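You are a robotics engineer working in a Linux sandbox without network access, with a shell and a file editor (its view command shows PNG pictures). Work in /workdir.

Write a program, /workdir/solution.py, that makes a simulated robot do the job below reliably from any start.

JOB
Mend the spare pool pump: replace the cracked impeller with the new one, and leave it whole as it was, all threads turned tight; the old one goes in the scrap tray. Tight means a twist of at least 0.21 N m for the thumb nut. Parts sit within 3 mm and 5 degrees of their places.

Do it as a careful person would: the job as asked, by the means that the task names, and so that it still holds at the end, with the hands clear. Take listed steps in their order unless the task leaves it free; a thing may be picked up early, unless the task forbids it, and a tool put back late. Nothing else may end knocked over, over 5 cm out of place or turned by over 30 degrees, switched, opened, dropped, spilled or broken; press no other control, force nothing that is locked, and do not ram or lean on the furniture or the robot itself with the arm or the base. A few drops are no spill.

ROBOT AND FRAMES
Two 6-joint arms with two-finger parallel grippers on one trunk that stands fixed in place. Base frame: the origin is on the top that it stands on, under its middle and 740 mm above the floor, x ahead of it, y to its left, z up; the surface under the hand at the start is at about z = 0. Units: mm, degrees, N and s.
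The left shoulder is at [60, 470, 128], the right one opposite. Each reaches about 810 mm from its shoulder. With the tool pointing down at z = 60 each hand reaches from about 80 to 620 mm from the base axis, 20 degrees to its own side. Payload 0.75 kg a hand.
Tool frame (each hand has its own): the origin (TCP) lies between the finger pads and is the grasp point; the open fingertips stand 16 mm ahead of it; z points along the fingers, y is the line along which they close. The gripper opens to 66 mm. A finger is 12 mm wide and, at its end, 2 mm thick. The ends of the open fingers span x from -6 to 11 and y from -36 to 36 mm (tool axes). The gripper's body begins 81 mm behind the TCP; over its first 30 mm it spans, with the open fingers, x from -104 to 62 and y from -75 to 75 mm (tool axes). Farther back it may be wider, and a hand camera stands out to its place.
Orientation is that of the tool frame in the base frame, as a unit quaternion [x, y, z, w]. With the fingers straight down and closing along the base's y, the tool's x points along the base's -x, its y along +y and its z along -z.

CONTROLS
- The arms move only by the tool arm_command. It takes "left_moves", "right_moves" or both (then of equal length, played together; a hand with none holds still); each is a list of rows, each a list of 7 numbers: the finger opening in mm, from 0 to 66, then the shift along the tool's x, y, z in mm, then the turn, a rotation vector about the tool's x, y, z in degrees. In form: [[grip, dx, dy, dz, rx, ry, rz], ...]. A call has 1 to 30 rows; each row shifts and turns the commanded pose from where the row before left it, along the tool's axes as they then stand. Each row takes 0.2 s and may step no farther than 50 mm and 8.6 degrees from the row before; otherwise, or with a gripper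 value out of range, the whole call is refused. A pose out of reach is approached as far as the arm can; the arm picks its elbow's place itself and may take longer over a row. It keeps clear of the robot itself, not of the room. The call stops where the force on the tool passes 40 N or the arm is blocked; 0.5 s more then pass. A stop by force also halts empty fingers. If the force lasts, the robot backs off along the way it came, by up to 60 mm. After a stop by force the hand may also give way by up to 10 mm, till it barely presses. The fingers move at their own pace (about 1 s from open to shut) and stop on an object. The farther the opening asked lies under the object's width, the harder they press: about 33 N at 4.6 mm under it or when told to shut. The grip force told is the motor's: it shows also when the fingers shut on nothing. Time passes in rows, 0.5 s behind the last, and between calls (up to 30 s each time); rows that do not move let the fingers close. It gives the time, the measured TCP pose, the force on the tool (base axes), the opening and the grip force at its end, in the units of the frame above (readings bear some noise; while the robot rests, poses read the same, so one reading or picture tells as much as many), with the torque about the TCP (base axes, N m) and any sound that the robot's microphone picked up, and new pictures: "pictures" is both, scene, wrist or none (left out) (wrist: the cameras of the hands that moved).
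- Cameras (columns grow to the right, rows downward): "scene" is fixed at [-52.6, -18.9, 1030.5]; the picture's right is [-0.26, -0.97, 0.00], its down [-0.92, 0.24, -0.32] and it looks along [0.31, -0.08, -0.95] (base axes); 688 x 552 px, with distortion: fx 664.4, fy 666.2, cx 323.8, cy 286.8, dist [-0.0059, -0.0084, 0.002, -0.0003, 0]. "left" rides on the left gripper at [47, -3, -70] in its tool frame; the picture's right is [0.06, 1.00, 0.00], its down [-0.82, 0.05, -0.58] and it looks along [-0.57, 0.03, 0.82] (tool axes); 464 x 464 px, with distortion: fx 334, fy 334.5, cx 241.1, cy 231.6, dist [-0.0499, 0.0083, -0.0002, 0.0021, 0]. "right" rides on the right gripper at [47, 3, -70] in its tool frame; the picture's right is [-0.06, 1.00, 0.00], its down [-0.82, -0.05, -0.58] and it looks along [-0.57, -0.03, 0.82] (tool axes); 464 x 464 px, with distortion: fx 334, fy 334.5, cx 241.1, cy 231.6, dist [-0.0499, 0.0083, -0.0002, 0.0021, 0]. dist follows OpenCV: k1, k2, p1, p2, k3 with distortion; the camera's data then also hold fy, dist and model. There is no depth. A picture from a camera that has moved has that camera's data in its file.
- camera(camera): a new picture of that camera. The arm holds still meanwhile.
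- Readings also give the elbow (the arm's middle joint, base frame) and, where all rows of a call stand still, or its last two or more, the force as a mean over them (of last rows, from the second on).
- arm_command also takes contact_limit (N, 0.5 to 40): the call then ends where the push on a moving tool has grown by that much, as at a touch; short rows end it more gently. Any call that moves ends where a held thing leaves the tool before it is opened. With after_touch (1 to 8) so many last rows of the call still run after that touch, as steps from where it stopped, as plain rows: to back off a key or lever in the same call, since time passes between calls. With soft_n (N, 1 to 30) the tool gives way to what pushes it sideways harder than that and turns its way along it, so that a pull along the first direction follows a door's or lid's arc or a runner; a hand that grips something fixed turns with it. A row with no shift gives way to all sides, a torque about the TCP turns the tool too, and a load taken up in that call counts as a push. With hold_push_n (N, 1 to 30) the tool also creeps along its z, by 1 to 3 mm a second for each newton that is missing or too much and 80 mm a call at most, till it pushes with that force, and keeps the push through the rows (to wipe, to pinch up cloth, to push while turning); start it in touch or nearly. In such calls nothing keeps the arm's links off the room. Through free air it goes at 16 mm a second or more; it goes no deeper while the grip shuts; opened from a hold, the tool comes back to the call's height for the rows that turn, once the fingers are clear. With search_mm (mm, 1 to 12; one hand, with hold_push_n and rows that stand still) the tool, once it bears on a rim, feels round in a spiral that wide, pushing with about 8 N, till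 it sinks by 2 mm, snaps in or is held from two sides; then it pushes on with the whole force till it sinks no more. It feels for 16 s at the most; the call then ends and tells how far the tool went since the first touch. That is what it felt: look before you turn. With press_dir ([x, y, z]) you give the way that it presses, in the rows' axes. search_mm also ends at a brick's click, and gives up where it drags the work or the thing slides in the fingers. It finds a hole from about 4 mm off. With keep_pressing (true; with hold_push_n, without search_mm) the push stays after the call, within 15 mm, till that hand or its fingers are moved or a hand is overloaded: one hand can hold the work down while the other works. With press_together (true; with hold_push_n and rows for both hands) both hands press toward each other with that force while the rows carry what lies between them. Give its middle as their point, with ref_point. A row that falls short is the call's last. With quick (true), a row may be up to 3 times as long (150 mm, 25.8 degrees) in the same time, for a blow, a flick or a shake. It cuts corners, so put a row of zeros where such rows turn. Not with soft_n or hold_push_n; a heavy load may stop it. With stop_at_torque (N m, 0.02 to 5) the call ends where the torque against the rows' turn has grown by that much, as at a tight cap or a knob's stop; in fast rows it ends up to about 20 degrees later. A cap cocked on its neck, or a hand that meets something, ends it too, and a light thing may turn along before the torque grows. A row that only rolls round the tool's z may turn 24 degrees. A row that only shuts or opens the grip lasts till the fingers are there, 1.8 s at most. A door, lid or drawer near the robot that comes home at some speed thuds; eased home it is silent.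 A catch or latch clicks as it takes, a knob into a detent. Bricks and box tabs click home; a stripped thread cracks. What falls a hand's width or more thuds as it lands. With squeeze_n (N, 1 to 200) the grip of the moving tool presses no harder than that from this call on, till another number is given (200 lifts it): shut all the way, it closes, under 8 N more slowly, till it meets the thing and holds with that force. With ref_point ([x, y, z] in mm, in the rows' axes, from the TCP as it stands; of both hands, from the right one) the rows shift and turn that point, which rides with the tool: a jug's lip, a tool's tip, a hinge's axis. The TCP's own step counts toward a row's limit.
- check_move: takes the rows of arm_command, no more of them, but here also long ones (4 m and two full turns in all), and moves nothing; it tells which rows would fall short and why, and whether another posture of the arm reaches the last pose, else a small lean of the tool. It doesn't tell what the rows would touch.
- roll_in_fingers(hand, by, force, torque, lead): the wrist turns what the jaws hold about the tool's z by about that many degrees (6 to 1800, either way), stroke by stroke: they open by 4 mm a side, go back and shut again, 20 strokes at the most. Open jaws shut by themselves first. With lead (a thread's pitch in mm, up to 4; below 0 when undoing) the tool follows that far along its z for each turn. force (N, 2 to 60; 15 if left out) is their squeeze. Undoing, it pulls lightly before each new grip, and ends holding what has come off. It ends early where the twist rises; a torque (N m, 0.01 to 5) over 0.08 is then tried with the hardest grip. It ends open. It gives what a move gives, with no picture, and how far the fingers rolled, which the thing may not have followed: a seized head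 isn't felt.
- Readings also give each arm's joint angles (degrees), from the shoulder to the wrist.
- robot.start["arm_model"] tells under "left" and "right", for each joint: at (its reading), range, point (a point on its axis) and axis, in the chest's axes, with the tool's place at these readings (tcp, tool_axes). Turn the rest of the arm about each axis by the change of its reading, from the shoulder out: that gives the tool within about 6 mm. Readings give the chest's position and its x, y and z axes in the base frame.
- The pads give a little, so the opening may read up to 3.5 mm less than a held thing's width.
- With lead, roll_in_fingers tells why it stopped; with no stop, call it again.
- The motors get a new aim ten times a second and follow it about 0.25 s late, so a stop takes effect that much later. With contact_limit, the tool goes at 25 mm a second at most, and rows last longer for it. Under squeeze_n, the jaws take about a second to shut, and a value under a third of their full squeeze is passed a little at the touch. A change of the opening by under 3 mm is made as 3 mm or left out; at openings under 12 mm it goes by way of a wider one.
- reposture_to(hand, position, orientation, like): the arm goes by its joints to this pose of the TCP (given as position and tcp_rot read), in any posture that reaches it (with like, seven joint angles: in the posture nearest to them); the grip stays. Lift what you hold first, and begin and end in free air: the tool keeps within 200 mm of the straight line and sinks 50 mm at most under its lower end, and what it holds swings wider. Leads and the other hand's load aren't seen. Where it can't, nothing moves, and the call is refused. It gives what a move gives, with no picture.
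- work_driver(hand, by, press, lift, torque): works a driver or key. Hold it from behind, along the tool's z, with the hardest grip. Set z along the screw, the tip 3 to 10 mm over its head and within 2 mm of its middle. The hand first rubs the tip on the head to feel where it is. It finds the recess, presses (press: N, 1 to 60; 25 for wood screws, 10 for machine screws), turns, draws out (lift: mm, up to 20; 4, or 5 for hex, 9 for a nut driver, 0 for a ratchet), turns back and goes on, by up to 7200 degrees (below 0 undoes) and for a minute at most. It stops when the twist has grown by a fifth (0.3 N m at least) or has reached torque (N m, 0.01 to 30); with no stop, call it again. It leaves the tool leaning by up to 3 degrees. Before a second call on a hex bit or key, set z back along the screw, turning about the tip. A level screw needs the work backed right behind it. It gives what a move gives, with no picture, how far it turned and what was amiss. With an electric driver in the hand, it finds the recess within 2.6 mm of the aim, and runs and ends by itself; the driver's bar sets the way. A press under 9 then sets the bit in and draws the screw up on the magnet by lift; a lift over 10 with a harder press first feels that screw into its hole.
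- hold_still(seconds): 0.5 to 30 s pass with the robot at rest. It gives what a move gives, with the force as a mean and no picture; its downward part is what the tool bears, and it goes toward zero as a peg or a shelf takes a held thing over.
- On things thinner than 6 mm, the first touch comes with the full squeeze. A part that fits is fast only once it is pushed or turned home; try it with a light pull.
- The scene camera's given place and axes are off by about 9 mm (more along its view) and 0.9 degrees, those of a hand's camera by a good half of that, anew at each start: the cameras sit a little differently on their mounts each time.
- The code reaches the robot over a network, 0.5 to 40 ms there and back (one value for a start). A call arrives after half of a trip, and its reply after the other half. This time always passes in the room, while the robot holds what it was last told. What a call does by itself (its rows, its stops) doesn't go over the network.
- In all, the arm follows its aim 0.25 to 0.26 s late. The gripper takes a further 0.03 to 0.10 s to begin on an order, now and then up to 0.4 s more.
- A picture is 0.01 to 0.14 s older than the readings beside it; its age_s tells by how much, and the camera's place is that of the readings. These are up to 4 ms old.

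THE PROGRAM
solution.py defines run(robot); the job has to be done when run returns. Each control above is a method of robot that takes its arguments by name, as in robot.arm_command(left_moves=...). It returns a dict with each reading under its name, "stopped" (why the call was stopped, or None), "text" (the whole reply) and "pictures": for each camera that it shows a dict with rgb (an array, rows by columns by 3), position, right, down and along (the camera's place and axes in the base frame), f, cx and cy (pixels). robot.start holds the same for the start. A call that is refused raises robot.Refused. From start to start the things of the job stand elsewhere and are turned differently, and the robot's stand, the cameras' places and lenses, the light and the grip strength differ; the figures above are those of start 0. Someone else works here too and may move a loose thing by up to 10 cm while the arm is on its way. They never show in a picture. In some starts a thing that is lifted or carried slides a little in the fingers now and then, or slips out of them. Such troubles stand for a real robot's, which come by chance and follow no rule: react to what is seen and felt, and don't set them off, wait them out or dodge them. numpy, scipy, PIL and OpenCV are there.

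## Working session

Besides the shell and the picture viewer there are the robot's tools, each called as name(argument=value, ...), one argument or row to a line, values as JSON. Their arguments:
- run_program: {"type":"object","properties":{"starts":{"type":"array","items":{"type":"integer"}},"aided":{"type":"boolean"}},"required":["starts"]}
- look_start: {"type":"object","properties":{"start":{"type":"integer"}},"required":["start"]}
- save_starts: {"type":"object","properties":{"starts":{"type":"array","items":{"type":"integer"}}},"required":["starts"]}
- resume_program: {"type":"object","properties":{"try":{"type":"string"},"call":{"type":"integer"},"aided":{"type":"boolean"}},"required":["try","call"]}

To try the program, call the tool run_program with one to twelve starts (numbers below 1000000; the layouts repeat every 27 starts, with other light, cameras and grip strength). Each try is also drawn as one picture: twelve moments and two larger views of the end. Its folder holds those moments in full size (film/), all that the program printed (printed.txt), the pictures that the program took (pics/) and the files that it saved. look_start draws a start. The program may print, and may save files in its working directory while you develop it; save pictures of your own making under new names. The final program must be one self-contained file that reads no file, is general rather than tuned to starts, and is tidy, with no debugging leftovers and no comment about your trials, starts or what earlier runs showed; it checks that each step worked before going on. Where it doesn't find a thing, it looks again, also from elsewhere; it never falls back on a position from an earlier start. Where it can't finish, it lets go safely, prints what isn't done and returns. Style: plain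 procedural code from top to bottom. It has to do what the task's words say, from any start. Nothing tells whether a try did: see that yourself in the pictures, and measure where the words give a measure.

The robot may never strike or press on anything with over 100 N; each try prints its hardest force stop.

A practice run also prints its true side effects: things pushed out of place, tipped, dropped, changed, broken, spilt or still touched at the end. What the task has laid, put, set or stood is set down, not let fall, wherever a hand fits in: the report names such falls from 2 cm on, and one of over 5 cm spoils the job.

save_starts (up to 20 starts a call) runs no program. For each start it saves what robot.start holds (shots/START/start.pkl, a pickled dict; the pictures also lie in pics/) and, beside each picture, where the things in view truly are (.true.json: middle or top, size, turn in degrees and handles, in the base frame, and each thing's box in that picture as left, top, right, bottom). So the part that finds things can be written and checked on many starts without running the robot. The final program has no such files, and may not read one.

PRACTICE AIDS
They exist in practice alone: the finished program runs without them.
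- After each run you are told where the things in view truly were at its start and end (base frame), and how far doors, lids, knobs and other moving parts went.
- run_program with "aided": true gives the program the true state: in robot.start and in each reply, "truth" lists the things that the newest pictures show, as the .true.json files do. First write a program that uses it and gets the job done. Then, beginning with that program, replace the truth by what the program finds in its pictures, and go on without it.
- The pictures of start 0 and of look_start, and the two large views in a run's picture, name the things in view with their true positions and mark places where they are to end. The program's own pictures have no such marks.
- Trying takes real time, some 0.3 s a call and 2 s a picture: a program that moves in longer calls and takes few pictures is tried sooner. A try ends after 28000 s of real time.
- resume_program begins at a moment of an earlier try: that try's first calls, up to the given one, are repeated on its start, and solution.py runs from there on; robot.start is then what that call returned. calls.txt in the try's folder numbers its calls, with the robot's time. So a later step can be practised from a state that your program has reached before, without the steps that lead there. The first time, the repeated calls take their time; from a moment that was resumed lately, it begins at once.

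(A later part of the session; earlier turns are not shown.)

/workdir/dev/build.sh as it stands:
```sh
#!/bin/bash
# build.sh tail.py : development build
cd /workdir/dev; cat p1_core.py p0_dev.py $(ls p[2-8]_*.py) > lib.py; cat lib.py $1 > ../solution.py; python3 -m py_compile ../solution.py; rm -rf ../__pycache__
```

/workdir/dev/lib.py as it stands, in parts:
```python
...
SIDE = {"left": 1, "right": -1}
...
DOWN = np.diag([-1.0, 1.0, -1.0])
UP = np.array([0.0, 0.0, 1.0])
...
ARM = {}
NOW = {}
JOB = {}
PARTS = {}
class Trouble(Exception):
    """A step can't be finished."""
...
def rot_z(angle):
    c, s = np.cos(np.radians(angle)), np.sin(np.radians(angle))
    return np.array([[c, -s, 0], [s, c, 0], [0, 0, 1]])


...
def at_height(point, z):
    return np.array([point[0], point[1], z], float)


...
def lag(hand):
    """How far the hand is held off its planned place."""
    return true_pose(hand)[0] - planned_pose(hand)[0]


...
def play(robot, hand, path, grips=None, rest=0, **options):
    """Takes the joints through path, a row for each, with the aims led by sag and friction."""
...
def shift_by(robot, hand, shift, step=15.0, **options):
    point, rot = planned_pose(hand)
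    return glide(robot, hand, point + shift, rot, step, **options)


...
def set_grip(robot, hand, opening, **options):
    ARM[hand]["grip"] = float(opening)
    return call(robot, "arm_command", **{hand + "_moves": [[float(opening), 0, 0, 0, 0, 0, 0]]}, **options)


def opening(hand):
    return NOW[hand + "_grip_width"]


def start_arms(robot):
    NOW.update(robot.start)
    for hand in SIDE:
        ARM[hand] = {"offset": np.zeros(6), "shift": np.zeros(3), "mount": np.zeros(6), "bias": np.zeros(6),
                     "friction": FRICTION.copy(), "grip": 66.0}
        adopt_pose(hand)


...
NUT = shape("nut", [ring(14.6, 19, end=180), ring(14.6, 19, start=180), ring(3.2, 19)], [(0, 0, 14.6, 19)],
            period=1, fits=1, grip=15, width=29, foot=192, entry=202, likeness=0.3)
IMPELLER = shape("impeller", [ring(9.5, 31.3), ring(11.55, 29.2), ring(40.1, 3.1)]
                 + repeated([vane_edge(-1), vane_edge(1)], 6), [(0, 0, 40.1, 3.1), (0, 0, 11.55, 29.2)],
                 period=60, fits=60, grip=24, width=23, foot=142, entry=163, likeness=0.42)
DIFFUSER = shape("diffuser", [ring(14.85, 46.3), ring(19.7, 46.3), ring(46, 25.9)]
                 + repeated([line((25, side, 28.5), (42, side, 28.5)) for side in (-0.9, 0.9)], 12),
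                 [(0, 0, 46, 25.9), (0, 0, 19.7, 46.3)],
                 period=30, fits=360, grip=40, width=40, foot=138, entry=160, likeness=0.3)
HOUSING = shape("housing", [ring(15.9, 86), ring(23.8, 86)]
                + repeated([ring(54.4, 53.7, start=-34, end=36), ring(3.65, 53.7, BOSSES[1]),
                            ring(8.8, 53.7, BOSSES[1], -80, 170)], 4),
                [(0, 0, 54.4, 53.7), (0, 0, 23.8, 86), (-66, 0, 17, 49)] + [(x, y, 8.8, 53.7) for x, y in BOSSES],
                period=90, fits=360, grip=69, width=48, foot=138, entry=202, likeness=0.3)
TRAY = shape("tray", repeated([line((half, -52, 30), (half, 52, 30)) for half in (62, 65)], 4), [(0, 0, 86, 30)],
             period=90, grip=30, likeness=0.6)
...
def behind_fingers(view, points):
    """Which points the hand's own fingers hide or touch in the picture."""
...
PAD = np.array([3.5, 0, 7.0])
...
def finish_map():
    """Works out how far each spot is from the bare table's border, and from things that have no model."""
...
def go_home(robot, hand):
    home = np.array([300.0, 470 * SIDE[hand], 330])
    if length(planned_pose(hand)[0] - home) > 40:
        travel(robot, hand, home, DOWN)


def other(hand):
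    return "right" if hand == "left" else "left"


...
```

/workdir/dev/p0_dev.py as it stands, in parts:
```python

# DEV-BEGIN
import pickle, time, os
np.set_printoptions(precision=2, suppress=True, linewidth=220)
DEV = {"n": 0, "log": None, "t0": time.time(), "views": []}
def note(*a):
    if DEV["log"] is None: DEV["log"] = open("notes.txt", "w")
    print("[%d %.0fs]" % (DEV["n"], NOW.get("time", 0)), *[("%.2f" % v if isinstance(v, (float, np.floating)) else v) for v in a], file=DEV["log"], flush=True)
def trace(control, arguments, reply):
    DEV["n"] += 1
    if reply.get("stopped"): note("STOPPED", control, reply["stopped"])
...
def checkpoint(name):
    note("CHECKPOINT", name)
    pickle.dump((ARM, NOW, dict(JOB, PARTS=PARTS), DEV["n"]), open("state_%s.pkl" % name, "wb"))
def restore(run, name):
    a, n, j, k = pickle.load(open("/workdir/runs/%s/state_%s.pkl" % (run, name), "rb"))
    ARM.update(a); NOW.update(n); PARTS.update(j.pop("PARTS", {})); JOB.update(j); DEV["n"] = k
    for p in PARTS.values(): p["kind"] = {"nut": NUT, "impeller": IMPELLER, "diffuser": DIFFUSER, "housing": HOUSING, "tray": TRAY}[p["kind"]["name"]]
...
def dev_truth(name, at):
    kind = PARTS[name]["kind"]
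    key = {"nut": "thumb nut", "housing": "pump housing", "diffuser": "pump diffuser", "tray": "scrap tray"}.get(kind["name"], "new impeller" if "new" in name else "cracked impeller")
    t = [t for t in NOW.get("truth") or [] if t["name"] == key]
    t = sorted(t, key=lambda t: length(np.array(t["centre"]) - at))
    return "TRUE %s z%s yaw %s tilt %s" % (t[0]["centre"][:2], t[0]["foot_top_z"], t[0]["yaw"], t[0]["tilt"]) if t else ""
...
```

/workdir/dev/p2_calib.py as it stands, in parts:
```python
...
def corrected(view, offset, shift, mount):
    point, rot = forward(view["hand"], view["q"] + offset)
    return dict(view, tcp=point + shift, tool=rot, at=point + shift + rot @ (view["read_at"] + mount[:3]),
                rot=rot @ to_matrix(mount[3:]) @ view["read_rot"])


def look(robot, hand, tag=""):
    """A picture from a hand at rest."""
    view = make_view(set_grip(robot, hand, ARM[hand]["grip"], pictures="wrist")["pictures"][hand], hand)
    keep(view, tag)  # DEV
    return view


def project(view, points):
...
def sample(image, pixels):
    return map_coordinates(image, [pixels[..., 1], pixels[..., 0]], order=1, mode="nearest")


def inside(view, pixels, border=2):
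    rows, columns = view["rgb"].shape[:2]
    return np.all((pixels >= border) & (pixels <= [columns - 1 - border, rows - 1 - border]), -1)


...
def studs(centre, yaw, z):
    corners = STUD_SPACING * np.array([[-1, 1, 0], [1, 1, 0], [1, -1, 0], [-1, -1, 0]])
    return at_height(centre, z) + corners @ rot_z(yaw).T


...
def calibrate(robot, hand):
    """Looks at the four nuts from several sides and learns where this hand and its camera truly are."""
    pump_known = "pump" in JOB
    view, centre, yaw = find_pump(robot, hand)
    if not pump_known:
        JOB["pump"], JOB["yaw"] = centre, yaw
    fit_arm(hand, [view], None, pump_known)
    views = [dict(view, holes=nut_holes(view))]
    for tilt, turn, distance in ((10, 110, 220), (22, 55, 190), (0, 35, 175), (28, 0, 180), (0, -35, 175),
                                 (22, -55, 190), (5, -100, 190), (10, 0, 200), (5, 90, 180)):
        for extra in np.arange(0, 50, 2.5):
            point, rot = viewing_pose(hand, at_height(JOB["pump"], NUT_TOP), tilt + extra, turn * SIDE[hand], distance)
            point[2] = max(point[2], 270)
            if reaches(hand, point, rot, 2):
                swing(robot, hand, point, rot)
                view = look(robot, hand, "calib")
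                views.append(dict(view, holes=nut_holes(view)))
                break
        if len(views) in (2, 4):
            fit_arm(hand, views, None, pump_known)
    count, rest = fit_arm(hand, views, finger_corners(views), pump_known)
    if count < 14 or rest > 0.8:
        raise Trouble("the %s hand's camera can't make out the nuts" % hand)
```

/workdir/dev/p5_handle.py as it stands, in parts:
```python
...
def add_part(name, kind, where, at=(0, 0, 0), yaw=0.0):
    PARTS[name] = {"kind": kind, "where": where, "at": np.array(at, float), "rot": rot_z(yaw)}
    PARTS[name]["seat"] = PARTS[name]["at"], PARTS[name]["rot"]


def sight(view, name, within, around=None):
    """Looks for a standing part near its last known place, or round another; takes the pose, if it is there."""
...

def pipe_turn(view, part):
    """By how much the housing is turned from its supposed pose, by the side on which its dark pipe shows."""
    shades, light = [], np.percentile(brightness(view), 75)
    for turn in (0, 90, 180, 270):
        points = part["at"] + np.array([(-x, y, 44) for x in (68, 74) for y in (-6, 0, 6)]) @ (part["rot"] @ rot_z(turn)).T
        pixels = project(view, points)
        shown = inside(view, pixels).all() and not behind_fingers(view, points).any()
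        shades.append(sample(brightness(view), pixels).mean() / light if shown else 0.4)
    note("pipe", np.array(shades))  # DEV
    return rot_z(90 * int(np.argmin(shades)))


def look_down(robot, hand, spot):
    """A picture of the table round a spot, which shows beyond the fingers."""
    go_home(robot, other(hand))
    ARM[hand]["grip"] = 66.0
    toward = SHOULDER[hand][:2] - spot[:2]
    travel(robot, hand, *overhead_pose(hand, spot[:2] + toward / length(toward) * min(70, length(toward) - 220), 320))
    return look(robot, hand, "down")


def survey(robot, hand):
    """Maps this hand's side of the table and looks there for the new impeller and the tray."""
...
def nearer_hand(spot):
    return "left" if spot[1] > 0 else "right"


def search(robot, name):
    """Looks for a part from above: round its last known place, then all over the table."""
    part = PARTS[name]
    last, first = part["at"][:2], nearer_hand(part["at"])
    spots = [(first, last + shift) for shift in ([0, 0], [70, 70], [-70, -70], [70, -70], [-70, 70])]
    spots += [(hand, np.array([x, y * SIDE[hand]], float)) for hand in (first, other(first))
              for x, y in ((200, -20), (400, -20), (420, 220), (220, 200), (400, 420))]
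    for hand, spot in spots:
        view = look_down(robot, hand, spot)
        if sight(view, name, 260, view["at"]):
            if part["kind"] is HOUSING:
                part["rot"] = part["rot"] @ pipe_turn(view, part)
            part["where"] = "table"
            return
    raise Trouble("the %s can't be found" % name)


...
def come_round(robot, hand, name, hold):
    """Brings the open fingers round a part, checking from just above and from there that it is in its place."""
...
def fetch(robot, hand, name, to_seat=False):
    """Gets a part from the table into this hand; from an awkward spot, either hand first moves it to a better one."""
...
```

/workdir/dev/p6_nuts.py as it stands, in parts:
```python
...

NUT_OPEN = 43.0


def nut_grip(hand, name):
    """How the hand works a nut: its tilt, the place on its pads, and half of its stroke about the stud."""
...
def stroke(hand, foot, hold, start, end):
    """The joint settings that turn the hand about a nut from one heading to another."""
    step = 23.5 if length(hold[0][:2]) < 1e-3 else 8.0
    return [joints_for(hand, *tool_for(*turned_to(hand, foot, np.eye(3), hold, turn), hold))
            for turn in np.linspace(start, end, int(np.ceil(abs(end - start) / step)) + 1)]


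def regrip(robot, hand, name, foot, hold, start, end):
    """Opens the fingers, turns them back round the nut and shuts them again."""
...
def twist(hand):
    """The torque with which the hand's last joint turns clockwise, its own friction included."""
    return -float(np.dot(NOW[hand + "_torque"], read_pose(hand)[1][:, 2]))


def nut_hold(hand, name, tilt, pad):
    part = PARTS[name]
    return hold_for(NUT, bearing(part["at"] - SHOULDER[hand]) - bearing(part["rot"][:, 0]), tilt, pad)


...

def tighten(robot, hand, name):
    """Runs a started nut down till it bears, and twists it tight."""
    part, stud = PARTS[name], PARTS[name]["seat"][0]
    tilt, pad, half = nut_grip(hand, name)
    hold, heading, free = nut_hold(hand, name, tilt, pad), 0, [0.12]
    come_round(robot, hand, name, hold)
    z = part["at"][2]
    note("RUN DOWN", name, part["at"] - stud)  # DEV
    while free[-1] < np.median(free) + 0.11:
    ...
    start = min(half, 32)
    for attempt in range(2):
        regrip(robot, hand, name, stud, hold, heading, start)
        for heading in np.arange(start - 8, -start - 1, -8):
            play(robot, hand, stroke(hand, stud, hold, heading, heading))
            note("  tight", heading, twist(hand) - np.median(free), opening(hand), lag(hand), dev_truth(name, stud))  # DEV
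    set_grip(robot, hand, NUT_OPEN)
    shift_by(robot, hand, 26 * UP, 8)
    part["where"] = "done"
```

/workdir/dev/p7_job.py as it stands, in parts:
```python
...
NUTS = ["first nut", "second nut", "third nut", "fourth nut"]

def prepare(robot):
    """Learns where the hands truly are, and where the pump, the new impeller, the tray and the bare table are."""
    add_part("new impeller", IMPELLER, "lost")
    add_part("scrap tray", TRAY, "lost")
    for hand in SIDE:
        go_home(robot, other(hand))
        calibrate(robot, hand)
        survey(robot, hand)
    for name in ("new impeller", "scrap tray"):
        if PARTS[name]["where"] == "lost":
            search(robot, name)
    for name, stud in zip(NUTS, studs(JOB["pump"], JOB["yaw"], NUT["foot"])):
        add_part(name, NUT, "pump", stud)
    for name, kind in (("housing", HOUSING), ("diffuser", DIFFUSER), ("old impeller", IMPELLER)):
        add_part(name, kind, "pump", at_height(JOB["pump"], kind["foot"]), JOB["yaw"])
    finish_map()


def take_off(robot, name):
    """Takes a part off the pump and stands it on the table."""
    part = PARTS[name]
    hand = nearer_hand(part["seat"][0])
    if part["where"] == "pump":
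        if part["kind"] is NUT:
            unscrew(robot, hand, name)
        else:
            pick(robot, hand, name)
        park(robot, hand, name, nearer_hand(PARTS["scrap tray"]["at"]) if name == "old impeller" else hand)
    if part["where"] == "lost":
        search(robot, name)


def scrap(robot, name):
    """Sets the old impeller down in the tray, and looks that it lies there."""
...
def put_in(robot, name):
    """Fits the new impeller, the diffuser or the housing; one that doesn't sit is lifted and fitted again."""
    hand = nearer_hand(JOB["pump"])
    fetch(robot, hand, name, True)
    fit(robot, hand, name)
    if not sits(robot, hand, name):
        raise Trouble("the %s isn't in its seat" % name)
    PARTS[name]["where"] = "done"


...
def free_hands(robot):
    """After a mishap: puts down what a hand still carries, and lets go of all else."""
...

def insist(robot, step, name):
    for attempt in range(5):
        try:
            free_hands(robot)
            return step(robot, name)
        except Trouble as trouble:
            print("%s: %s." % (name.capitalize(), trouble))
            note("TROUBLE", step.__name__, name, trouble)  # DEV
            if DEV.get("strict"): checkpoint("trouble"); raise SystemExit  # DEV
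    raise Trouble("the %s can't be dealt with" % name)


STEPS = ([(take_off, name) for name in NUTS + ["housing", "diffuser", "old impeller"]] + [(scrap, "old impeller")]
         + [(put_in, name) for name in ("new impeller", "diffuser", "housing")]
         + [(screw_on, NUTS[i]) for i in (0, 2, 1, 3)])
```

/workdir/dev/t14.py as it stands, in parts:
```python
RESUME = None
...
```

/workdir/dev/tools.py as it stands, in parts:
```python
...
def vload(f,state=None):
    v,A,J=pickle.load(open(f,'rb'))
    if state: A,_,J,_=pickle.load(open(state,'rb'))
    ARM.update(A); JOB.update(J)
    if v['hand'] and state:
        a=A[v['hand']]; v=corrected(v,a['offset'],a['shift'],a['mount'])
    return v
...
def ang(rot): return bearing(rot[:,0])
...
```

View /workdir/pics/m.png

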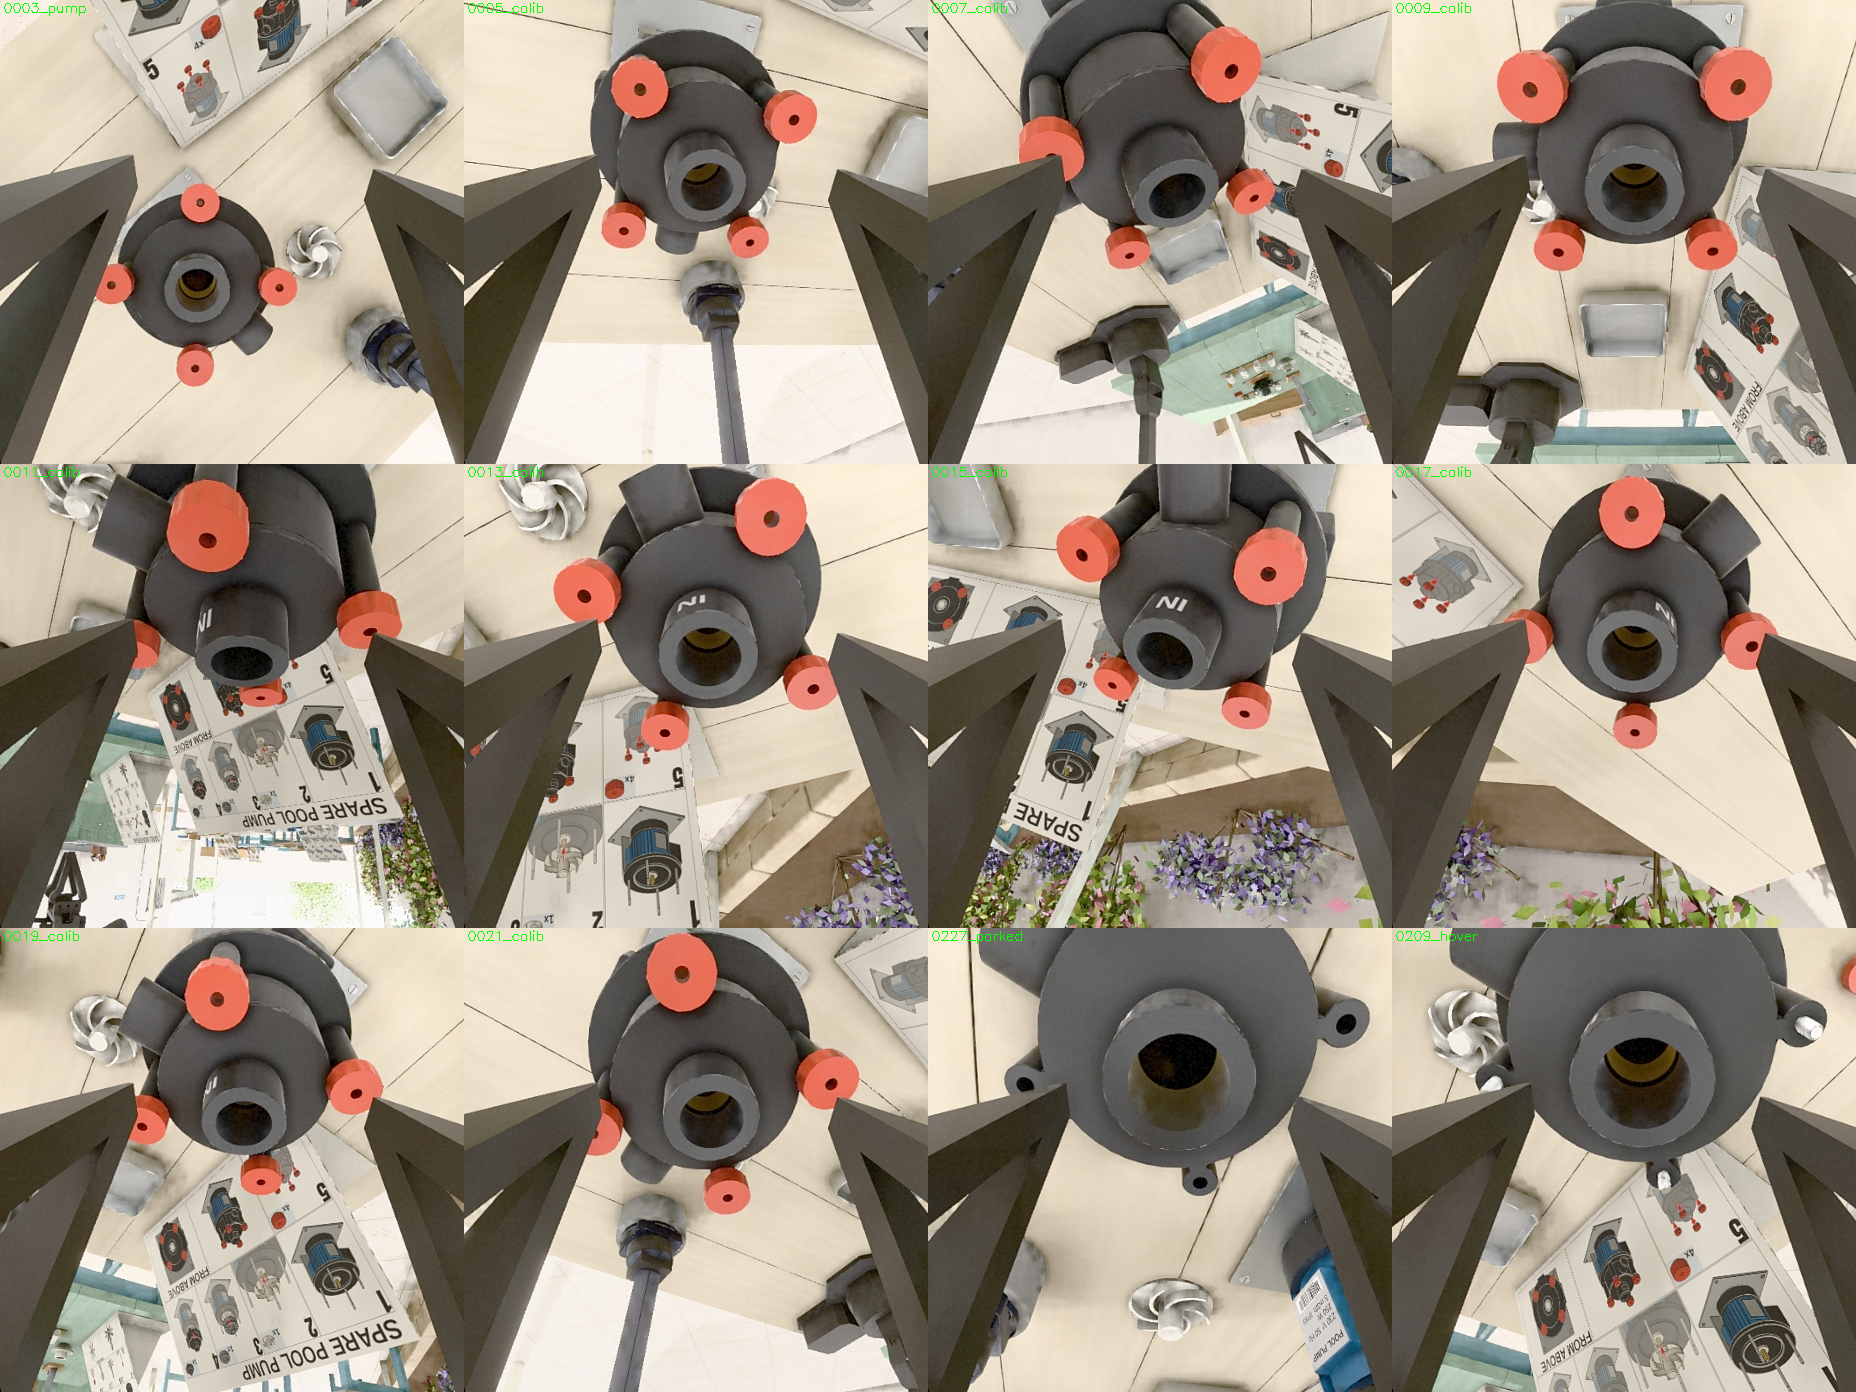

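```bash
cd /workdir/dev; mkdir -p bak; cp p*.py bak/; python3 - <<'E'
import re
def sub(f,a,b,n=1):
    s=open(f).read(); assert s.count(a)>=1,(f,a); open(f,'w').write(s.replace(a,b) if n==0 else s.replace(a,b,n))
# calibration gives its views
sub('p2_calib.py','''    """Looks at the four nuts from several sides and learns where this hand and its camera truly are."""
    pump_known = "pump" in JOB
''','''    """Looks at the four nuts from several sides and learns where this hand and its camera truly are; gives the
    views."""
    arm, pump_known = ARM[hand], "housing" in PARTS
    arm["offset"], arm["shift"], arm["mount"] = np.zeros(6), np.zeros(3), np.zeros(6)
''')
sub('p2_calib.py','''        raise Trouble("the %s hand's camera can't make out the nuts" % hand)
''','''        raise Trouble("the %s hand's camera can't make out the nuts" % hand)
    return [corrected(view, arm["offset"], arm["shift"], arm["mount"]) for view in views]
''')
s=open('p5_handle.py').read()
a=s.index('def pipe_turn'); b=s.index('def look_down')
s=s[:a]+'''def turn_to_pipe(views, part):
    """Spins the housing's supposed pose by quarter turns, so that its pipe lies where the views are darkest."""
    shades = np.full((len(views), 4), 0.4)
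    for row, view in zip(shades, views):
        green = view["rgb"][..., 1].astype(np.float32)
        for quarter in range(4):
            points = np.array([(-x, y, 40) for x in (68, 74) for y in (-6, 0, 6)]) @ rot_z(90 * quarter).T
            points = part["at"] + points @ part["rot"].T
            pixels = project(view, points)
            if inside(view, pixels).all() and not behind_fingers(view, points).any():
                row[quarter] = sample(green, pixels).mean() / np.percentile(green, 75)
    note("pipe", shades.mean(0))  # DEV
    part["rot"] = part["rot"] @ rot_z(90 * int(shades.mean(0).argmin()))


'''+s[b:]
s=s.replace('''                part["rot"] = part["rot"] @ pipe_turn(view, part)
''','''                turn_to_pipe([view], part)
''')
open('p5_handle.py','w').write(s)

s=open('p6_nuts.py').read()
a=s.index('def tighten')
s=s[:a]+'''def idle_twist(robot, hand, foot, hold):
    """The twist that the hand reads as it turns clockwise with open fingers; it ends at the heading -20."""
    readings = []
    for heading in range(-4, -21, -4):
        play(robot, hand, stroke(hand, foot, hold, heading, heading))
        readings.append(twist(hand))
    note("idle", np.array(readings))  # DEV
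    return float(np.median(readings[1:]))


def run_down(robot, hand, name, hold, half):
    """Turns a started nut down its stud till it bears; gives the hand's heading and its twist in free turning."""
    stud, z = PARTS[name]["seat"][0], PARTS[name]["at"][2]
    free, heading = [idle_twist(robot, hand, at_height(stud, z), hold)] * 3, -20
    while z > NUT["foot"] - 3:
        foot = at_height(stud, max(z, NUT["foot"]))
        regrip(robot, hand, name, foot, hold, heading, half)
        turns = np.linspace(half, -half, 2 if z - half / 180 > NUT["foot"] + 1.1 else int(half / 9) + 2)
        for before, heading in zip(turns, turns[1:]):
            play(robot, hand, stroke(hand, foot, hold, before, heading)[1:])
            z -= (before - heading) / 360
            note("  down", z, heading, twist(hand), opening(hand), dev_truth(name, foot))  # DEV
            if twist(hand) > np.median(free) + BEARING_TWIST:
                return heading, float(np.median(free))
            free.append(twist(hand))
    raise Trouble("the %s doesn't come to bear" % name)


def tighten(robot, hand, name):
    """Runs a started nut down, twists it tight in small steps, and looks that it sits on the housing."""
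    part, stud = PARTS[name], PARTS[name]["seat"][0]
    tilt, pad, half = nut_grip(hand, name)
    hold = nut_hold(hand, name, tilt, pad)
    come_round(robot, hand, name, hold)
    note("RUN DOWN", name, part["at"] - stud)  # DEV
    heading, free = run_down(robot, hand, name, hold, half)
    part["at"], start, best = stud, min(half, 30), 0.0
    hold = nut_hold(hand, name, tilt, PAD)
    for attempt in range(4):
        regrip(robot, hand, name, stud, hold, heading, start)
        peak = 0.0
        for heading in np.arange(start - 5, -start - 1, -5):
            play(robot, hand, stroke(hand, stud, hold, heading, heading))
            now = twist(hand) - free
            note("  tight", heading, now, opening(hand), lag(hand), dev_truth(name, stud))  # DEV
            peak = max(peak, now)
            if now > AIMED_TWIST or now < peak - 0.1:
                break
        best = max(best, peak)
        if best > AIMED_TWIST:
            break
    set_grip(robot, hand, NUT_OPEN)
    shift_by(robot, hand, 26 * UP, 8)
    if best < LEAST_TWIST:
        raise Trouble("the %s doesn't get tight" % name)
    if not sight(look(robot, hand, "tight"), name, 6) or part["at"][2] > stud[2] + 1.5:
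        raise Trouble("the %s doesn't sit on the housing" % name)
    print("The %s is tight, at about %.2f N m." % (name, best))
'''
s=s.replace('NUT_OPEN = 43.0\n','''NUT_OPEN = 43.0
BEARING_TWIST, LEAST_TWIST, AIMED_TWIST = 0.11, 0.26, 0.36
''')
open('p6_nuts.py','w').write(s)

s=open('p7_job.py').read()
a=s.index('def prepare'); b=s.index('def take_off')
s=s[:a]+'''def get_bearings(robot, hand):
    """Learns where this hand truly is, and maps its side of the table; the first hand also measures the pump."""
    go_home(robot, other(hand))
    views = calibrate(robot, hand)
    if "housing" not in PARTS:
        for name, stud in zip(NUTS, studs(JOB["pump"], JOB["yaw"], NUT["foot"])):
            add_part(name, NUT, "pump", stud)
        for name, kind in (("housing", HOUSING), ("diffuser", DIFFUSER), ("old impeller", IMPELLER)):
            add_part(name, kind, "pump", at_height(JOB["pump"], kind["foot"]), JOB["yaw"])
        turn_to_pipe(views, PARTS["housing"])
        PARTS["housing"]["seat"] = PARTS["housing"]["at"], PARTS["housing"]["rot"]
        add_part("new impeller", IMPELLER, "lost")
        add_part("scrap tray", TRAY, "lost")
    survey(robot, hand)


def find(robot, name):
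    if PARTS[name]["where"] == "lost":
        search(robot, name)


'''+s[b:]
s=s.replace('''    if part["where"] == "lost":
        search(robot, name)


def scrap''','''    find(robot, name)


def scrap''')
s=s.replace('''        if part["where"] == "lost":
            search(robot, name)
        off''','''        find(robot, name)
        off''')
s=s.replace('''            part["where"] = "done"
            return
''','''            return
''')
s=s.replace('''    hand = nearer_hand(JOB["pump"])
    fetch(robot, hand, name, True)
''','''    hand = nearer_hand(JOB["pump"])
    if name == "new impeller":
        PARTS[name]["seat"] = PARTS["old impeller"]["seat"]
    fetch(robot, hand, name, True)
''')
s=s.replace('''    PARTS[name]["where"] = "done"
''','')
a=s.index('def insist')
s=s[:a]+'''def insist(robot, step, name):
    """Does a step; after a mishap frees the hands and goes at it again."""
    for attempt in range(6):
        try:
            free_hands(robot)
            return step(robot, name)
        except (Trouble, robot.Refused) as trouble:
            print("Mishap: %s." % trouble)
            note("TROUBLE", step.__name__, name, trouble)  # DEV
            checkpoint("trouble%d" % DEV["n"])  # DEV
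            if DEV.get("strict"): raise SystemExit  # DEV
    raise Trouble("there were too many mishaps")


STEPS = ([(get_bearings, hand, "get the %s hand's bearings") for hand in SIDE]
         + [(find, name, "find the %s") for name in ("new impeller", "scrap tray")]
         + [(take_off, name, "take off the %s") for name in NUTS + ["housing", "diffuser", "old impeller"]]
         + [(scrap, "old impeller", "put the %s in the scrap tray")]
         + [(put_in, name, "fit the %s") for name in ("new impeller", "diffuser", "housing")]
         + [(screw_on, NUTS[i], "screw the %s on tight") for i in (0, 2, 1, 3)])


def run(robot):
    start_arms(robot)
    done = dev_resume(robot)  # DEV
    try:
        for step, name, _ in STEPS[done:]:
            checkpoint("s%d" % done)  # DEV
            insist(robot, step, name)
            done += 1
        print("The pump is mended.")
    except Trouble as trouble:
        print("Given up, as %s. Not done: %s." % (trouble, "; ".join(words % name for _, name, words in STEPS[done:])))
    for hand in SIDE:
        go_home(robot, hand)
'''
open('p7_job.py','w').write(s)
sub('p7_job.py','''    part = PARTS[name]
    hand = nearer_hand(part["seat"][0])
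    if part["where"] == "pump":
''','''    part = PARTS[name]
    hand = nearer_hand(part["seat"][0])
    if "free" not in JOB:
        finish_map()
    if part["where"] == "pump":
''')
open('p0_dev.py','a').write('''
# DEV-BEGIN
def dev_resume(robot):
    DEV["strict"] = STRICT
    if not RESUME: return 0
    restore(RESUME[0], RESUME[1]); NOW.update(robot.start)
    return RESUME[2] if len(RESUME) > 2 else int(RESUME[1][1:])
# DEV-END
''')
open('t15.py','w').write('RESUME = None  # DEV\nSTRICT = False  # DEV\n')
E
grep -n "was out" *.py; sed -n 1,80p p7_job.py
```

```text
lib.py:1082:        if not part.get("was out"):
lib.py:1088:    part["where"], part["was out"] = "hand", True
p5_handle.py:155:        if not part.get("was out"):
p5_handle.py:161:    part["where"], part["was out"] = "hand", True
t14.py:11:        if name == "new impeller": PARTS[name]["seat"], PARTS[name]["was out"] = PARTS["old impeller"]["seat"], True


# ---------------------------------------------------------------- the job

NUTS = ["first nut", "second nut", "third nut", "fourth nut"]


def get_bearings(robot, hand):
    """Learns where this hand truly is, and maps its side of the table; the first hand also measures the pump."""
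    go_home(robot, other(hand))
    views = calibrate(robot, hand)
    if "housing" not in PARTS:
        for name, stud in zip(NUTS, studs(JOB["pump"], JOB["yaw"], NUT["foot"])):
            add_part(name, NUT, "pump", stud)
        for name, kind in (("housing", HOUSING), ("diffuser", DIFFUSER), ("old impeller", IMPELLER)):
            add_part(name, kind, "pump", at_height(JOB["pump"], kind["foot"]), JOB["yaw"])
        turn_to_pipe(views, PARTS["housing"])
        PARTS["housing"]["seat"] = PARTS["housing"]["at"], PARTS["housing"]["rot"]
        add_part("new impeller", IMPELLER, "lost")
        add_part("scrap tray", TRAY, "lost")
    survey(robot, hand)


def find(robot, name):
    if PARTS[name]["where"] == "lost":
        search(robot, name)


def take_off(robot, name):
    """Takes a part off the pump and stands it on the table."""
    part = PARTS[name]
    hand = nearer_hand(part["seat"][0])
    if "free" not in JOB:
        finish_map()
    if part["where"] == "pump":
        if part["kind"] is NUT:
            unscrew(robot, hand, name)
        else:
            pick(robot, hand, name)
        park(robot, hand, name, nearer_hand(PARTS["scrap tray"]["at"]) if name == "old impeller" else hand)
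    find(robot, name)


def scrap(robot, name):
    """Sets the old impeller down in the tray, and looks that it lies there."""
    part, tray = PARTS[name], PARTS["scrap tray"]
    for attempt in range(2):
        search(robot, "scrap tray")
        find(robot, name)
        off = (part["at"] - tray["at"]) @ tray["rot"]
        note("in tray?", off)  # DEV
        if np.abs(off[:2]).max() < 26 and off[2] < 10:
            return
        if attempt == 0:
            hand = nearer_hand(tray["at"])
            fetch(robot, hand, name)
            set_down(robot, hand, name, *best_turn(hand, name, at_height(tray["at"], 4), "scrap tray")[1])
    raise Trouble("the old impeller isn't in the tray")


def put_in(robot, name):
    """Fits the new impeller, the diffuser or the housing; one that doesn't sit is lifted and fitted again."""
    hand = nearer_hand(JOB["pump"])
    if name == "new impeller":
        PARTS[name]["seat"] = PARTS["old impeller"]["seat"]
    fetch(robot, hand, name, True)
    fit(robot, hand, name)
    if not sits(robot, hand, name):
        raise Trouble("the %s isn't in its seat" % name)


def screw_on(robot, name):
    hand = nearer_hand(PARTS[name]["seat"][0])
    if PARTS[name]["where"] != "pump":
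        fetch(robot, hand, name, True)
        start_thread(robot, hand, name)
    tighten(robot, hand, name)


def free_hands(robot):
```

```bash
cd /workdir/dev; ./build.sh t15.py; cat > /tmp/pipe.py <<'E'
import sys; sys.path.insert(0,'/workdir/dev')
from tools import *
for run in ['025_start0']:
    st='/workdir/runs/%s/state_s0.pkl'%run
    vs=[vload(f,st) for f in sorted(glob.glob('/workdir/runs/%s/views/00[012]*_calib.pkl'%run))]
    p=dict(JOB['PARTS']['housing']); turn_to_pipe(vs,p); print(ang(p['rot']))
E
python3 /tmp/pipe.py
```

```text
pipe [0.29 0.7  0.72 0.44]
1.024535431652542
```

run_program(
  starts=[1,2,5,6,22,23],
  aided=true,
)

```text
start 1: the program ran to its end; ended at 1581 s after 908 calls; force stops 0; side effects: none; picture: runs/026_start1/film.png
truly, at the start (base frame, mm): new impeller middle [200.0, 110.0, 16.0], turned 84.0 degrees; pump diffuser middle [348.0, 106.0, 161.0], turned -90.0 degrees; pump housing middle [334.0, 106.0, 181.0], turned -90.0 degrees; thumb nut middle [303.0, 152.0, 202.0], turned -90.0 degrees; thumb nut middle [394.0, 152.0, 202.0], turned -90.0 degrees; thumb nut middle [303.0, 61.0, 202.0], turned -90.0 degrees; thumb nut middle [394.0, 61.0, 202.0], turned -90.0 degrees; spare scrap top [328.0, -244.0, 4.0], turned -90.0 degrees; scrap tray middle [328.0, -244.0, 15.0], turned -90.0 degrees
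truly, at the end (base frame, mm): pump diffuser middle [349.0, 106.0, 161.0], turned -90.0 degrees; pump housing middle [334.0, 105.0, 181.0], turned -90.0 degrees; thumb nut middle [303.0, 152.0, 202.0], turned 14.0 degrees; thumb nut middle [394.0, 152.0, 202.0], turned 11.0 degrees; thumb nut middle [303.0, 61.0, 202.0], turned 18.0 degrees; thumb nut middle [394.0, 61.0, 202.0], turned 33.0 degrees; cracked impeller middle [325.0, -241.0, 20.0], turned -140.0 degrees; spare scrap top [328.0, -244.0, 4.0], turned -90.0 degrees; scrap tray middle [328.0, -244.0, 15.0], turned -90.0 degrees
Mishap: the diffuser or something else is under the fingertips.
The first nut is tight, at about 0.36 N m.
Mishap: a place is out of the left arm's reach.
Mishap: the third nut doesn't get tight.
The third nut is tight, at about 0.39 N m.
The second nut is tight, at about 0.42 N m.
The fourth nut is tight, at about 0.44 N m.
The pump is mended.

start 2: the program ran to its end; ended at 1562 s after 817 calls; force stops 0; side effects: none; picture: runs/026_start2/film.png
truly, at the start (base frame, mm): new impeller middle [264.0, -77.0, 16.0], turned -75.0 degrees; pump housing middle [370.0, 71.0, 181.0], turned -90.0 degrees; thumb nut middle [338.0, 116.0, 202.0], turned -90.0 degrees; thumb nut middle [429.0, 116.0, 202.0], turned -90.0 degrees; thumb nut middle [338.0, 25.0, 202.0], turned -90.0 degrees; thumb nut middle [429.0, 25.0, 202.0], turned -90.0 degrees; spare scrap top [363.0, -279.0, 4.0], turned -90.0 degrees; scrap tray middle [363.0, -279.0, 15.0], turned -90.0 degrees; leaflet middle [609.0, -193.0, 133.0], turned -83.0 degrees
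truly, at the end (base frame, mm): pump diffuser middle [383.0, 71.0, 161.0], turned -88.0 degrees; pump housing middle [369.0, 71.0, 181.0], turned -90.0 degrees; thumb nut middle [338.0, 116.0, 202.0], turned -25.0 degrees; thumb nut middle [429.0, 116.0, 207.0], turned 83.0 degrees; thumb nut middle [313.0, 254.0, 10.0], turned -67.0 degrees; thumb nut middle [429.0, 25.0, 202.0], turned -111.0 degrees; cracked impeller middle [365.0, -284.0, 20.0], turned -156.0 degrees; spare scrap top [364.0, -279.0, 4.0], turned -90.0 degrees; scrap tray middle [364.0, -279.0, 15.0], turned -90.0 degrees
Mishap: a place is out of the left arm's reach.
Mishap: the housing doesn't come away.
Mishap: the new impeller doesn't come away.
Mishap: the new impeller or something else is under the fingertips.
Mishap: the new impeller doesn't come away.
Mishap: the first nut doesn't sit on the housing.
The first nut is tight, at about 0.42 N m.
Mishap: a place is out of the left arm's reach.
Mishap: a place is out of the left arm's reach.
Mishap: a place is out of the left arm's reach.
The third nut is tight, at about 0.43 N m.
Mishap: a place is out of the left arm's reach.
Mishap: a place is out of the left arm's reach.
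Mishap: a place is out of the left arm's reach.
Mishap: a place is out of the left arm's reach.
Mishap: a place is out of the left arm's reach.
Mishap: a place is out of the left arm's reach.
Given up, as there were too many mishaps. Not done: screw the second nut on tight; screw the fourth nut on tight.

start 5: the program ran to its end; ended at 117 s after 63 calls; force stops 0; side effects: none; picture: runs/026_start5/film.png
truly, at the start (base frame, mm): new impeller middle [190.0, -68.0, 16.0], turned -46.0 degrees; pump housing middle [334.0, -35.0, 181.0], turned -90.0 degrees; thumb nut middle [303.0, 10.0, 202.0], turned -90.0 degrees; thumb nut middle [394.0, 10.0, 202.0], turned -90.0 degrees; thumb nut middle [303.0, -81.0, 202.0], turned -90.0 degrees; thumb nut middle [394.0, -81.0, 202.0], turned -90.0 degrees; spare scrap top [328.0, -385.0, 4.0], turned -90.0 degrees; leaflet middle [528.0, -317.0, 133.0], turned -98.0 degrees; scrap tray middle [328.0, -385.0, 15.0], turned -90.0 degrees
truly, at the end (base frame, mm): new impeller middle [190.0, -68.0, 16.0], turned -46.0 degrees; pump housing middle [334.0, -35.0, 181.0], turned -90.0 degrees; thumb nut middle [303.0, 10.0, 202.0], turned -90.0 degrees; thumb nut middle [394.0, 10.0, 202.0], turned -90.0 degrees; thumb nut middle [303.0, -81.0, 202.0], turned -90.0 degrees; thumb nut middle [394.0, -81.0, 202.0], turned -90.0 degrees; spare scrap top [328.0, -385.0, 4.0], turned -90.0 degrees; scrap tray middle [328.0, -385.0, 15.0], turned -90.0 degrees; leaflet middle [528.0, -317.0, 133.0], turned -98.0 degrees
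Mishap: a place is out of the left arm's reach.
Mishap: a place is out of the left arm's reach.
Mishap: a place is out of the left arm's reach.
Mishap: a place is out of the left arm's reach.
Mishap: a place is out of the left arm's reach.
Mishap: a place is out of the left arm's reach.
Given up, as there were too many mishaps. Not done: take off the first nut; take off the second nut; take off the third nut; take off the fourth nut; take off the housing; take off the diffuser; take off the old impeller; put the old impeller in the scrap tray; fit the new impeller; fit the diffuser; fit the housing; screw the first nut on tight; screw the third nut on tight; screw the second nut on tight; screw the fourth nut on tight.

start 6: the program ran to its end; ended at 1534 s after 818 calls; force stops 0; side effects: none; picture: runs/026_start6/film.png
truly, at the start (base frame, mm): new impeller middle [111.0, -115.0, 16.0], turned 162.0 degrees; pump housing middle [264.0, 35.0, 181.0], turned -90.0 degrees; thumb nut middle [232.0, 81.0, 202.0], turned -90.0 degrees; thumb nut middle [323.0, 81.0, 202.0], turned -90.0 degrees; thumb nut middle [232.0, -10.0, 202.0], turned -90.0 degrees; thumb nut middle [323.0, -10.0, 202.0], turned -90.0 degrees; spare scrap top [257.0, -315.0, 4.0], turned -90.0 degrees; leaflet middle [492.0, -287.0, 133.0], turned -82.0 degrees; scrap tray middle [257.0, -315.0, 15.0], turned -90.0 degrees
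truly, at the end (base frame, mm): pump diffuser middle [278.0, 36.0, 161.0], turned -91.0 degrees; pump housing middle [264.0, 35.0, 181.0], turned -90.0 degrees; thumb nut middle [232.0, 81.0, 202.0], turned 2.0 degrees; thumb nut middle [323.0, 81.0, 202.0], turned -31.0 degrees; thumb nut middle [232.0, -10.0, 202.0], turned 8.0 degrees; thumb nut middle [323.0, -10.0, 202.0], turned 11.0 degrees; cracked impeller middle [258.0, -314.0, 20.0], turned -134.0 degrees; spare scrap top [257.0, -315.0, 4.0], turned -90.0 degrees; scrap tray middle [257.0, -315.0, 15.0], turned -90.0 degrees; leaflet middle [492.0, -287.0, 133.0], turned -82.0 degrees
The first nut is tight, at about 0.45 N m.
Mishap: a place is out of the right arm's reach.
The third nut is tight, at about 0.47 N m.
The second nut is tight, at about 0.40 N m.
The fourth nut is tight, at about 0.37 N m.
The pump is mended.

start 22: the program ran to its end; ended at 789 s after 340 calls; force stops 0; side effects: none; picture: runs/026_start22/film.png
truly, at the start (base frame, mm): new impeller middle [154.0, -252.0, 16.0], turned -21.0 degrees; pump housing middle [334.0, -35.0, 181.0], turned -90.0 degrees; thumb nut middle [303.0, 10.0, 202.0], turned -90.0 degrees; thumb nut middle [394.0, 10.0, 202.0], turned -90.0 degrees; thumb nut middle [303.0, -81.0, 202.0], turned -90.0 degrees; thumb nut middle [394.0, -81.0, 202.0], turned -90.0 degrees; spare scrap top [328.0, -385.0, 4.0], turned -90.0 degrees; scrap tray middle [328.0, -385.0, 15.0], turned -90.0 degrees; leaflet middle [564.0, -353.0, 133.0], turned -83.0 degrees
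truly, at the end (base frame, mm): new impeller middle [154.0, -252.0, 16.0], turned -21.0 degrees; pump diffuser middle [298.0, -218.0, 23.0], turned -128.0 degrees; pump housing middle [147.0, 17.0, 43.0], turned -62.0 degrees; thumb nut middle [402.0, 152.0, 10.0], turned -55.0 degrees; thumb nut middle [333.0, 151.0, 10.0], turned -37.0 degrees; thumb nut middle [148.0, -97.0, 10.0], turned -85.0 degrees; thumb nut middle [189.0, -156.0, 10.0], turned -100.0 degrees; cracked impeller middle [348.0, -35.0, 170.0], turned -90.0 degrees; spare scrap top [328.0, -385.0, 4.0], turned -90.0 degrees; scrap tray middle [328.0, -385.0, 15.0], turned -90.0 degrees; leaflet middle [564.0, -353.0, 133.0], turned -83.0 degrees
Mishap: a place is out of the left arm's reach.
Mishap: a place is out of the right arm's reach.
Mishap: the housing has been turned.
Mishap: the old impeller doesn't come away.
Mishap: the old impeller isn't where it was.
Mishap: the old impeller isn't where it was.
Mishap: the old impeller isn't where it was.
Mishap: the old impeller isn't where it was.
Mishap: the old impeller isn't where it was.
Given up, as there were too many mishaps. Not done: take off the old impeller; put the old impeller in the scrap tray; fit the new impeller; fit the diffuser; fit the housing; screw the first nut on tight; screw the third nut on tight; screw the second nut on tight; screw the fourth nut on tight.

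start 23: the program ran to its end; ended at 1538 s after 878 calls; force stops 0; side effects: none; picture: runs/026_start23/film.png
truly, at the start (base frame, mm): new impeller middle [185.0, 160.0, 16.0], turned -172.0 degrees; pump housing middle [334.0, 35.0, 181.0], turned -90.0 degrees; thumb nut middle [303.0, 81.0, 202.0], turned -90.0 degrees; thumb nut middle [394.0, 81.0, 202.0], turned -90.0 degrees; thumb nut middle [303.0, -10.0, 202.0], turned -90.0 degrees; thumb nut middle [394.0, -10.0, 202.0], turned -90.0 degrees; spare scrap top [201.0, -197.0, 4.0], turned -150.0 degrees; leaflet middle [578.0, -282.0, 133.0], turned -93.0 degrees; scrap tray middle [201.0, -197.0, 15.0], turned -150.0 degrees
truly, at the end (base frame, mm): pump diffuser middle [349.0, 35.0, 161.0], turned -91.0 degrees; pump housing middle [334.0, 32.0, 181.0], turned -76.0 degrees; thumb nut middle [303.0, 81.0, 202.0], turned -4.0 degrees; thumb nut middle [394.0, 81.0, 207.0], turned 59.0 degrees; thumb nut middle [342.0, -226.0, 10.0], turned -127.0 degrees; thumb nut middle [394.0, -10.0, 201.0], turned 156.0 degrees; cracked impeller middle [204.0, -201.0, 20.0], turned -152.0 degrees; spare scrap top [201.0, -197.0, 4.0], turned -150.0 degrees; leaflet middle [578.0, -282.0, 133.0], turned -93.0 degrees; scrap tray middle [201.0, -197.0, 15.0], turned -150.0 degrees
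Mishap: the housing doesn't go in.
The first nut is tight, at about 0.38 N m.
Mishap: a place is out of the right arm's reach.
The third nut is tight, at about 0.40 N m.
Mishap: a place is out of the left arm's reach.
Mishap: a place is out of the left arm's reach.
Mishap: a place is out of the left arm's reach.
Mishap: a place is out of the left arm's reach.
Mishap: a place is out of the left arm's reach.
Mishap: a place is out of the left arm's reach.
Given up, as there were too many mishaps. Not done: screw the second nut on tight; screw the fourth nut on tight.
```

```bash
cd /workdir/runs; for s in 1 2 5 6 22 23; do echo "=== $s"; grep -n "TROUBLE\|STOPPED\|TEXT\|UNSCREW" 026_start$s/notes.txt | cut -c1-230; done
```

```text
=== 1
27:[70 125s] TEXT arm_command right hand out of reach, approached as far as the arm can: row 5 (row 5: the arm would meet the robot's body; short by 17.0 mm and 1.0 degrees)
33:[77 134s] UNSCREW first nut 0 164
66:[116 232s] UNSCREW second nut 0 164
100:[153 321s] UNSCREW third nut 12 68
159:[215 510s] UNSCREW fourth nut 0 164
216:[280 642s] TROUBLE take_off diffuser the diffuser or something else is under the fingertips
473:[564 1056s] TROUBLE screw_on third nut a place is out of the left arm's reach
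532:[627 1161s] TROUBLE screw_on third nut the third nut doesn't get tight
=== 2
24:[66 119s] UNSCREW first nut 0 164
59:[106 224s] UNSCREW second nut 0 164
92:[143 315s] UNSCREW third nut 27 52
157:[211 507s] UNSCREW fourth nut 12 80
199:[252 666s] TROUBLE take_off fourth nut a place is out of the left arm's reach
217:[272 695s] STOPPED arm_command stopped in row 11 (left hand): the held thing left the tool; the commanded pose is now the measured one
219:[272 695s] TROUBLE take_off housing the housing doesn't come away
303:[373 858s] TROUBLE put_in new impeller the new impeller doesn't come away
310:[380 868s] TROUBLE put_in new impeller the new impeller or something else is under the fingertips
324:[397 909s] TROUBLE put_in new impeller the new impeller doesn't come away
511:[597 1181s] TROUBLE screw_on first nut the first nut doesn't sit on the housing
539:[628 1221s] TROUBLE screw_on third nut a place is out of the left arm's reach
557:[648 1248s] TROUBLE screw_on third nut a place is out of the left arm's reach
613:[708 1320s] TROUBLE screw_on third nut a place is out of the left arm's reach
713:[815 1554s] TROUBLE screw_on second nut a place is out of the left arm's reach
715:[815 1554s] TROUBLE screw_on second nut a place is out of the left arm's reach
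717:[815 1554s] TROUBLE screw_on second nut a place is out of the left arm's reach
719:[815 1554s] TROUBLE screw_on second nut a place is out of the left arm's reach
721:[815 1554s] TROUBLE screw_on second nut a place is out of the left arm's reach
723:[815 1554s] TROUBLE screw_on second nut a place is out of the left arm's reach
=== 5
24:[62 111s] UNSCREW first nut 0 164
25:[63 117s] TROUBLE take_off first nut a place is out of the left arm's reach
27:[63 117s] UNSCREW first nut 0 164
28:[63 117s] TROUBLE take_off first nut a place is out of the left arm's reach
30:[63 117s] UNSCREW first nut 0 164
31:[63 117s] TROUBLE take_off first nut a place is out of the left arm's reach
33:[63 117s] UNSCREW first nut 0 164
34:[63 117s] TROUBLE take_off first nut a place is out of the left arm's reach
36:[63 117s] UNSCREW first nut 0 164
37:[63 117s] TROUBLE take_off first nut a place is out of the left arm's reach
39:[63 117s] UNSCREW first nut 0 164
40:[63 117s] TROUBLE take_off first nut a place is out of the left arm's reach
=== 6
24:[60 111s] UNSCREW first nut 0 164
65:[105 225s] UNSCREW second nut 0 164
99:[143 321s] UNSCREW third nut 12 72
157:[205 513s] UNSCREW fourth nut 0 164
502:[589 1093s] TROUBLE screw_on third nut a place is out of the right arm's reach
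=== 22
28:[60 110s] UNSCREW first nut 6 76
76:[108 285s] TROUBLE take_off first nut a place is out of the left arm's reach
85:[118 299s] UNSCREW second nut 24 52
155:[191 500s] UNSCREW third nut 0 164
189:[229 592s] UNSCREW fourth nut 0 164
231:[274 693s] TROUBLE take_off housing a place is out of the right arm's reach
235:[277 698s] TROUBLE take_off housing the housing has been turned
282:[328 769s] TROUBLE take_off old impeller the old impeller doesn't come away
286:[331 773s] TROUBLE take_off old impeller the old impeller isn't where it was
290:[333 776s] TROUBLE take_off old impeller the old impeller isn't where it was
294:[335 779s] TROUBLE take_off old impeller the old impeller isn't where it was
298:[337 782s] TROUBLE take_off old impeller the old impeller isn't where it was
302:[339 784s] TROUBLE take_off old impeller the old impeller isn't where it was
=== 23
17:[59 105s] UNSCREW first nut 0 164
51:[98 200s] UNSCREW second nut 0 164
85:[136 287s] UNSCREW third nut 21 48
155:[210 487s] UNSCREW fourth nut 6 80
523:[604 1069s] TROUBLE put_in housing the housing doesn't go in
651:[748 1283s] TROUBLE screw_on third nut a place is out of the right arm's reach
772:[876 1530s] TROUBLE screw_on second nut a place is out of the left arm's reach
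774:[876 1530s] TROUBLE screw_on second nut a place is out of the left arm's reach
776:[876 1530s] TROUBLE screw_on second nut a place is out of the left arm's reach
778:[876 1530s] TROUBLE screw_on second nut a place is out of the left arm's reach
780:[876 1530s] TROUBLE screw_on second nut a place is out of the left arm's reach
782:[876 1530s] TROUBLE screw_on second nut a place is out of the left arm's reach
```

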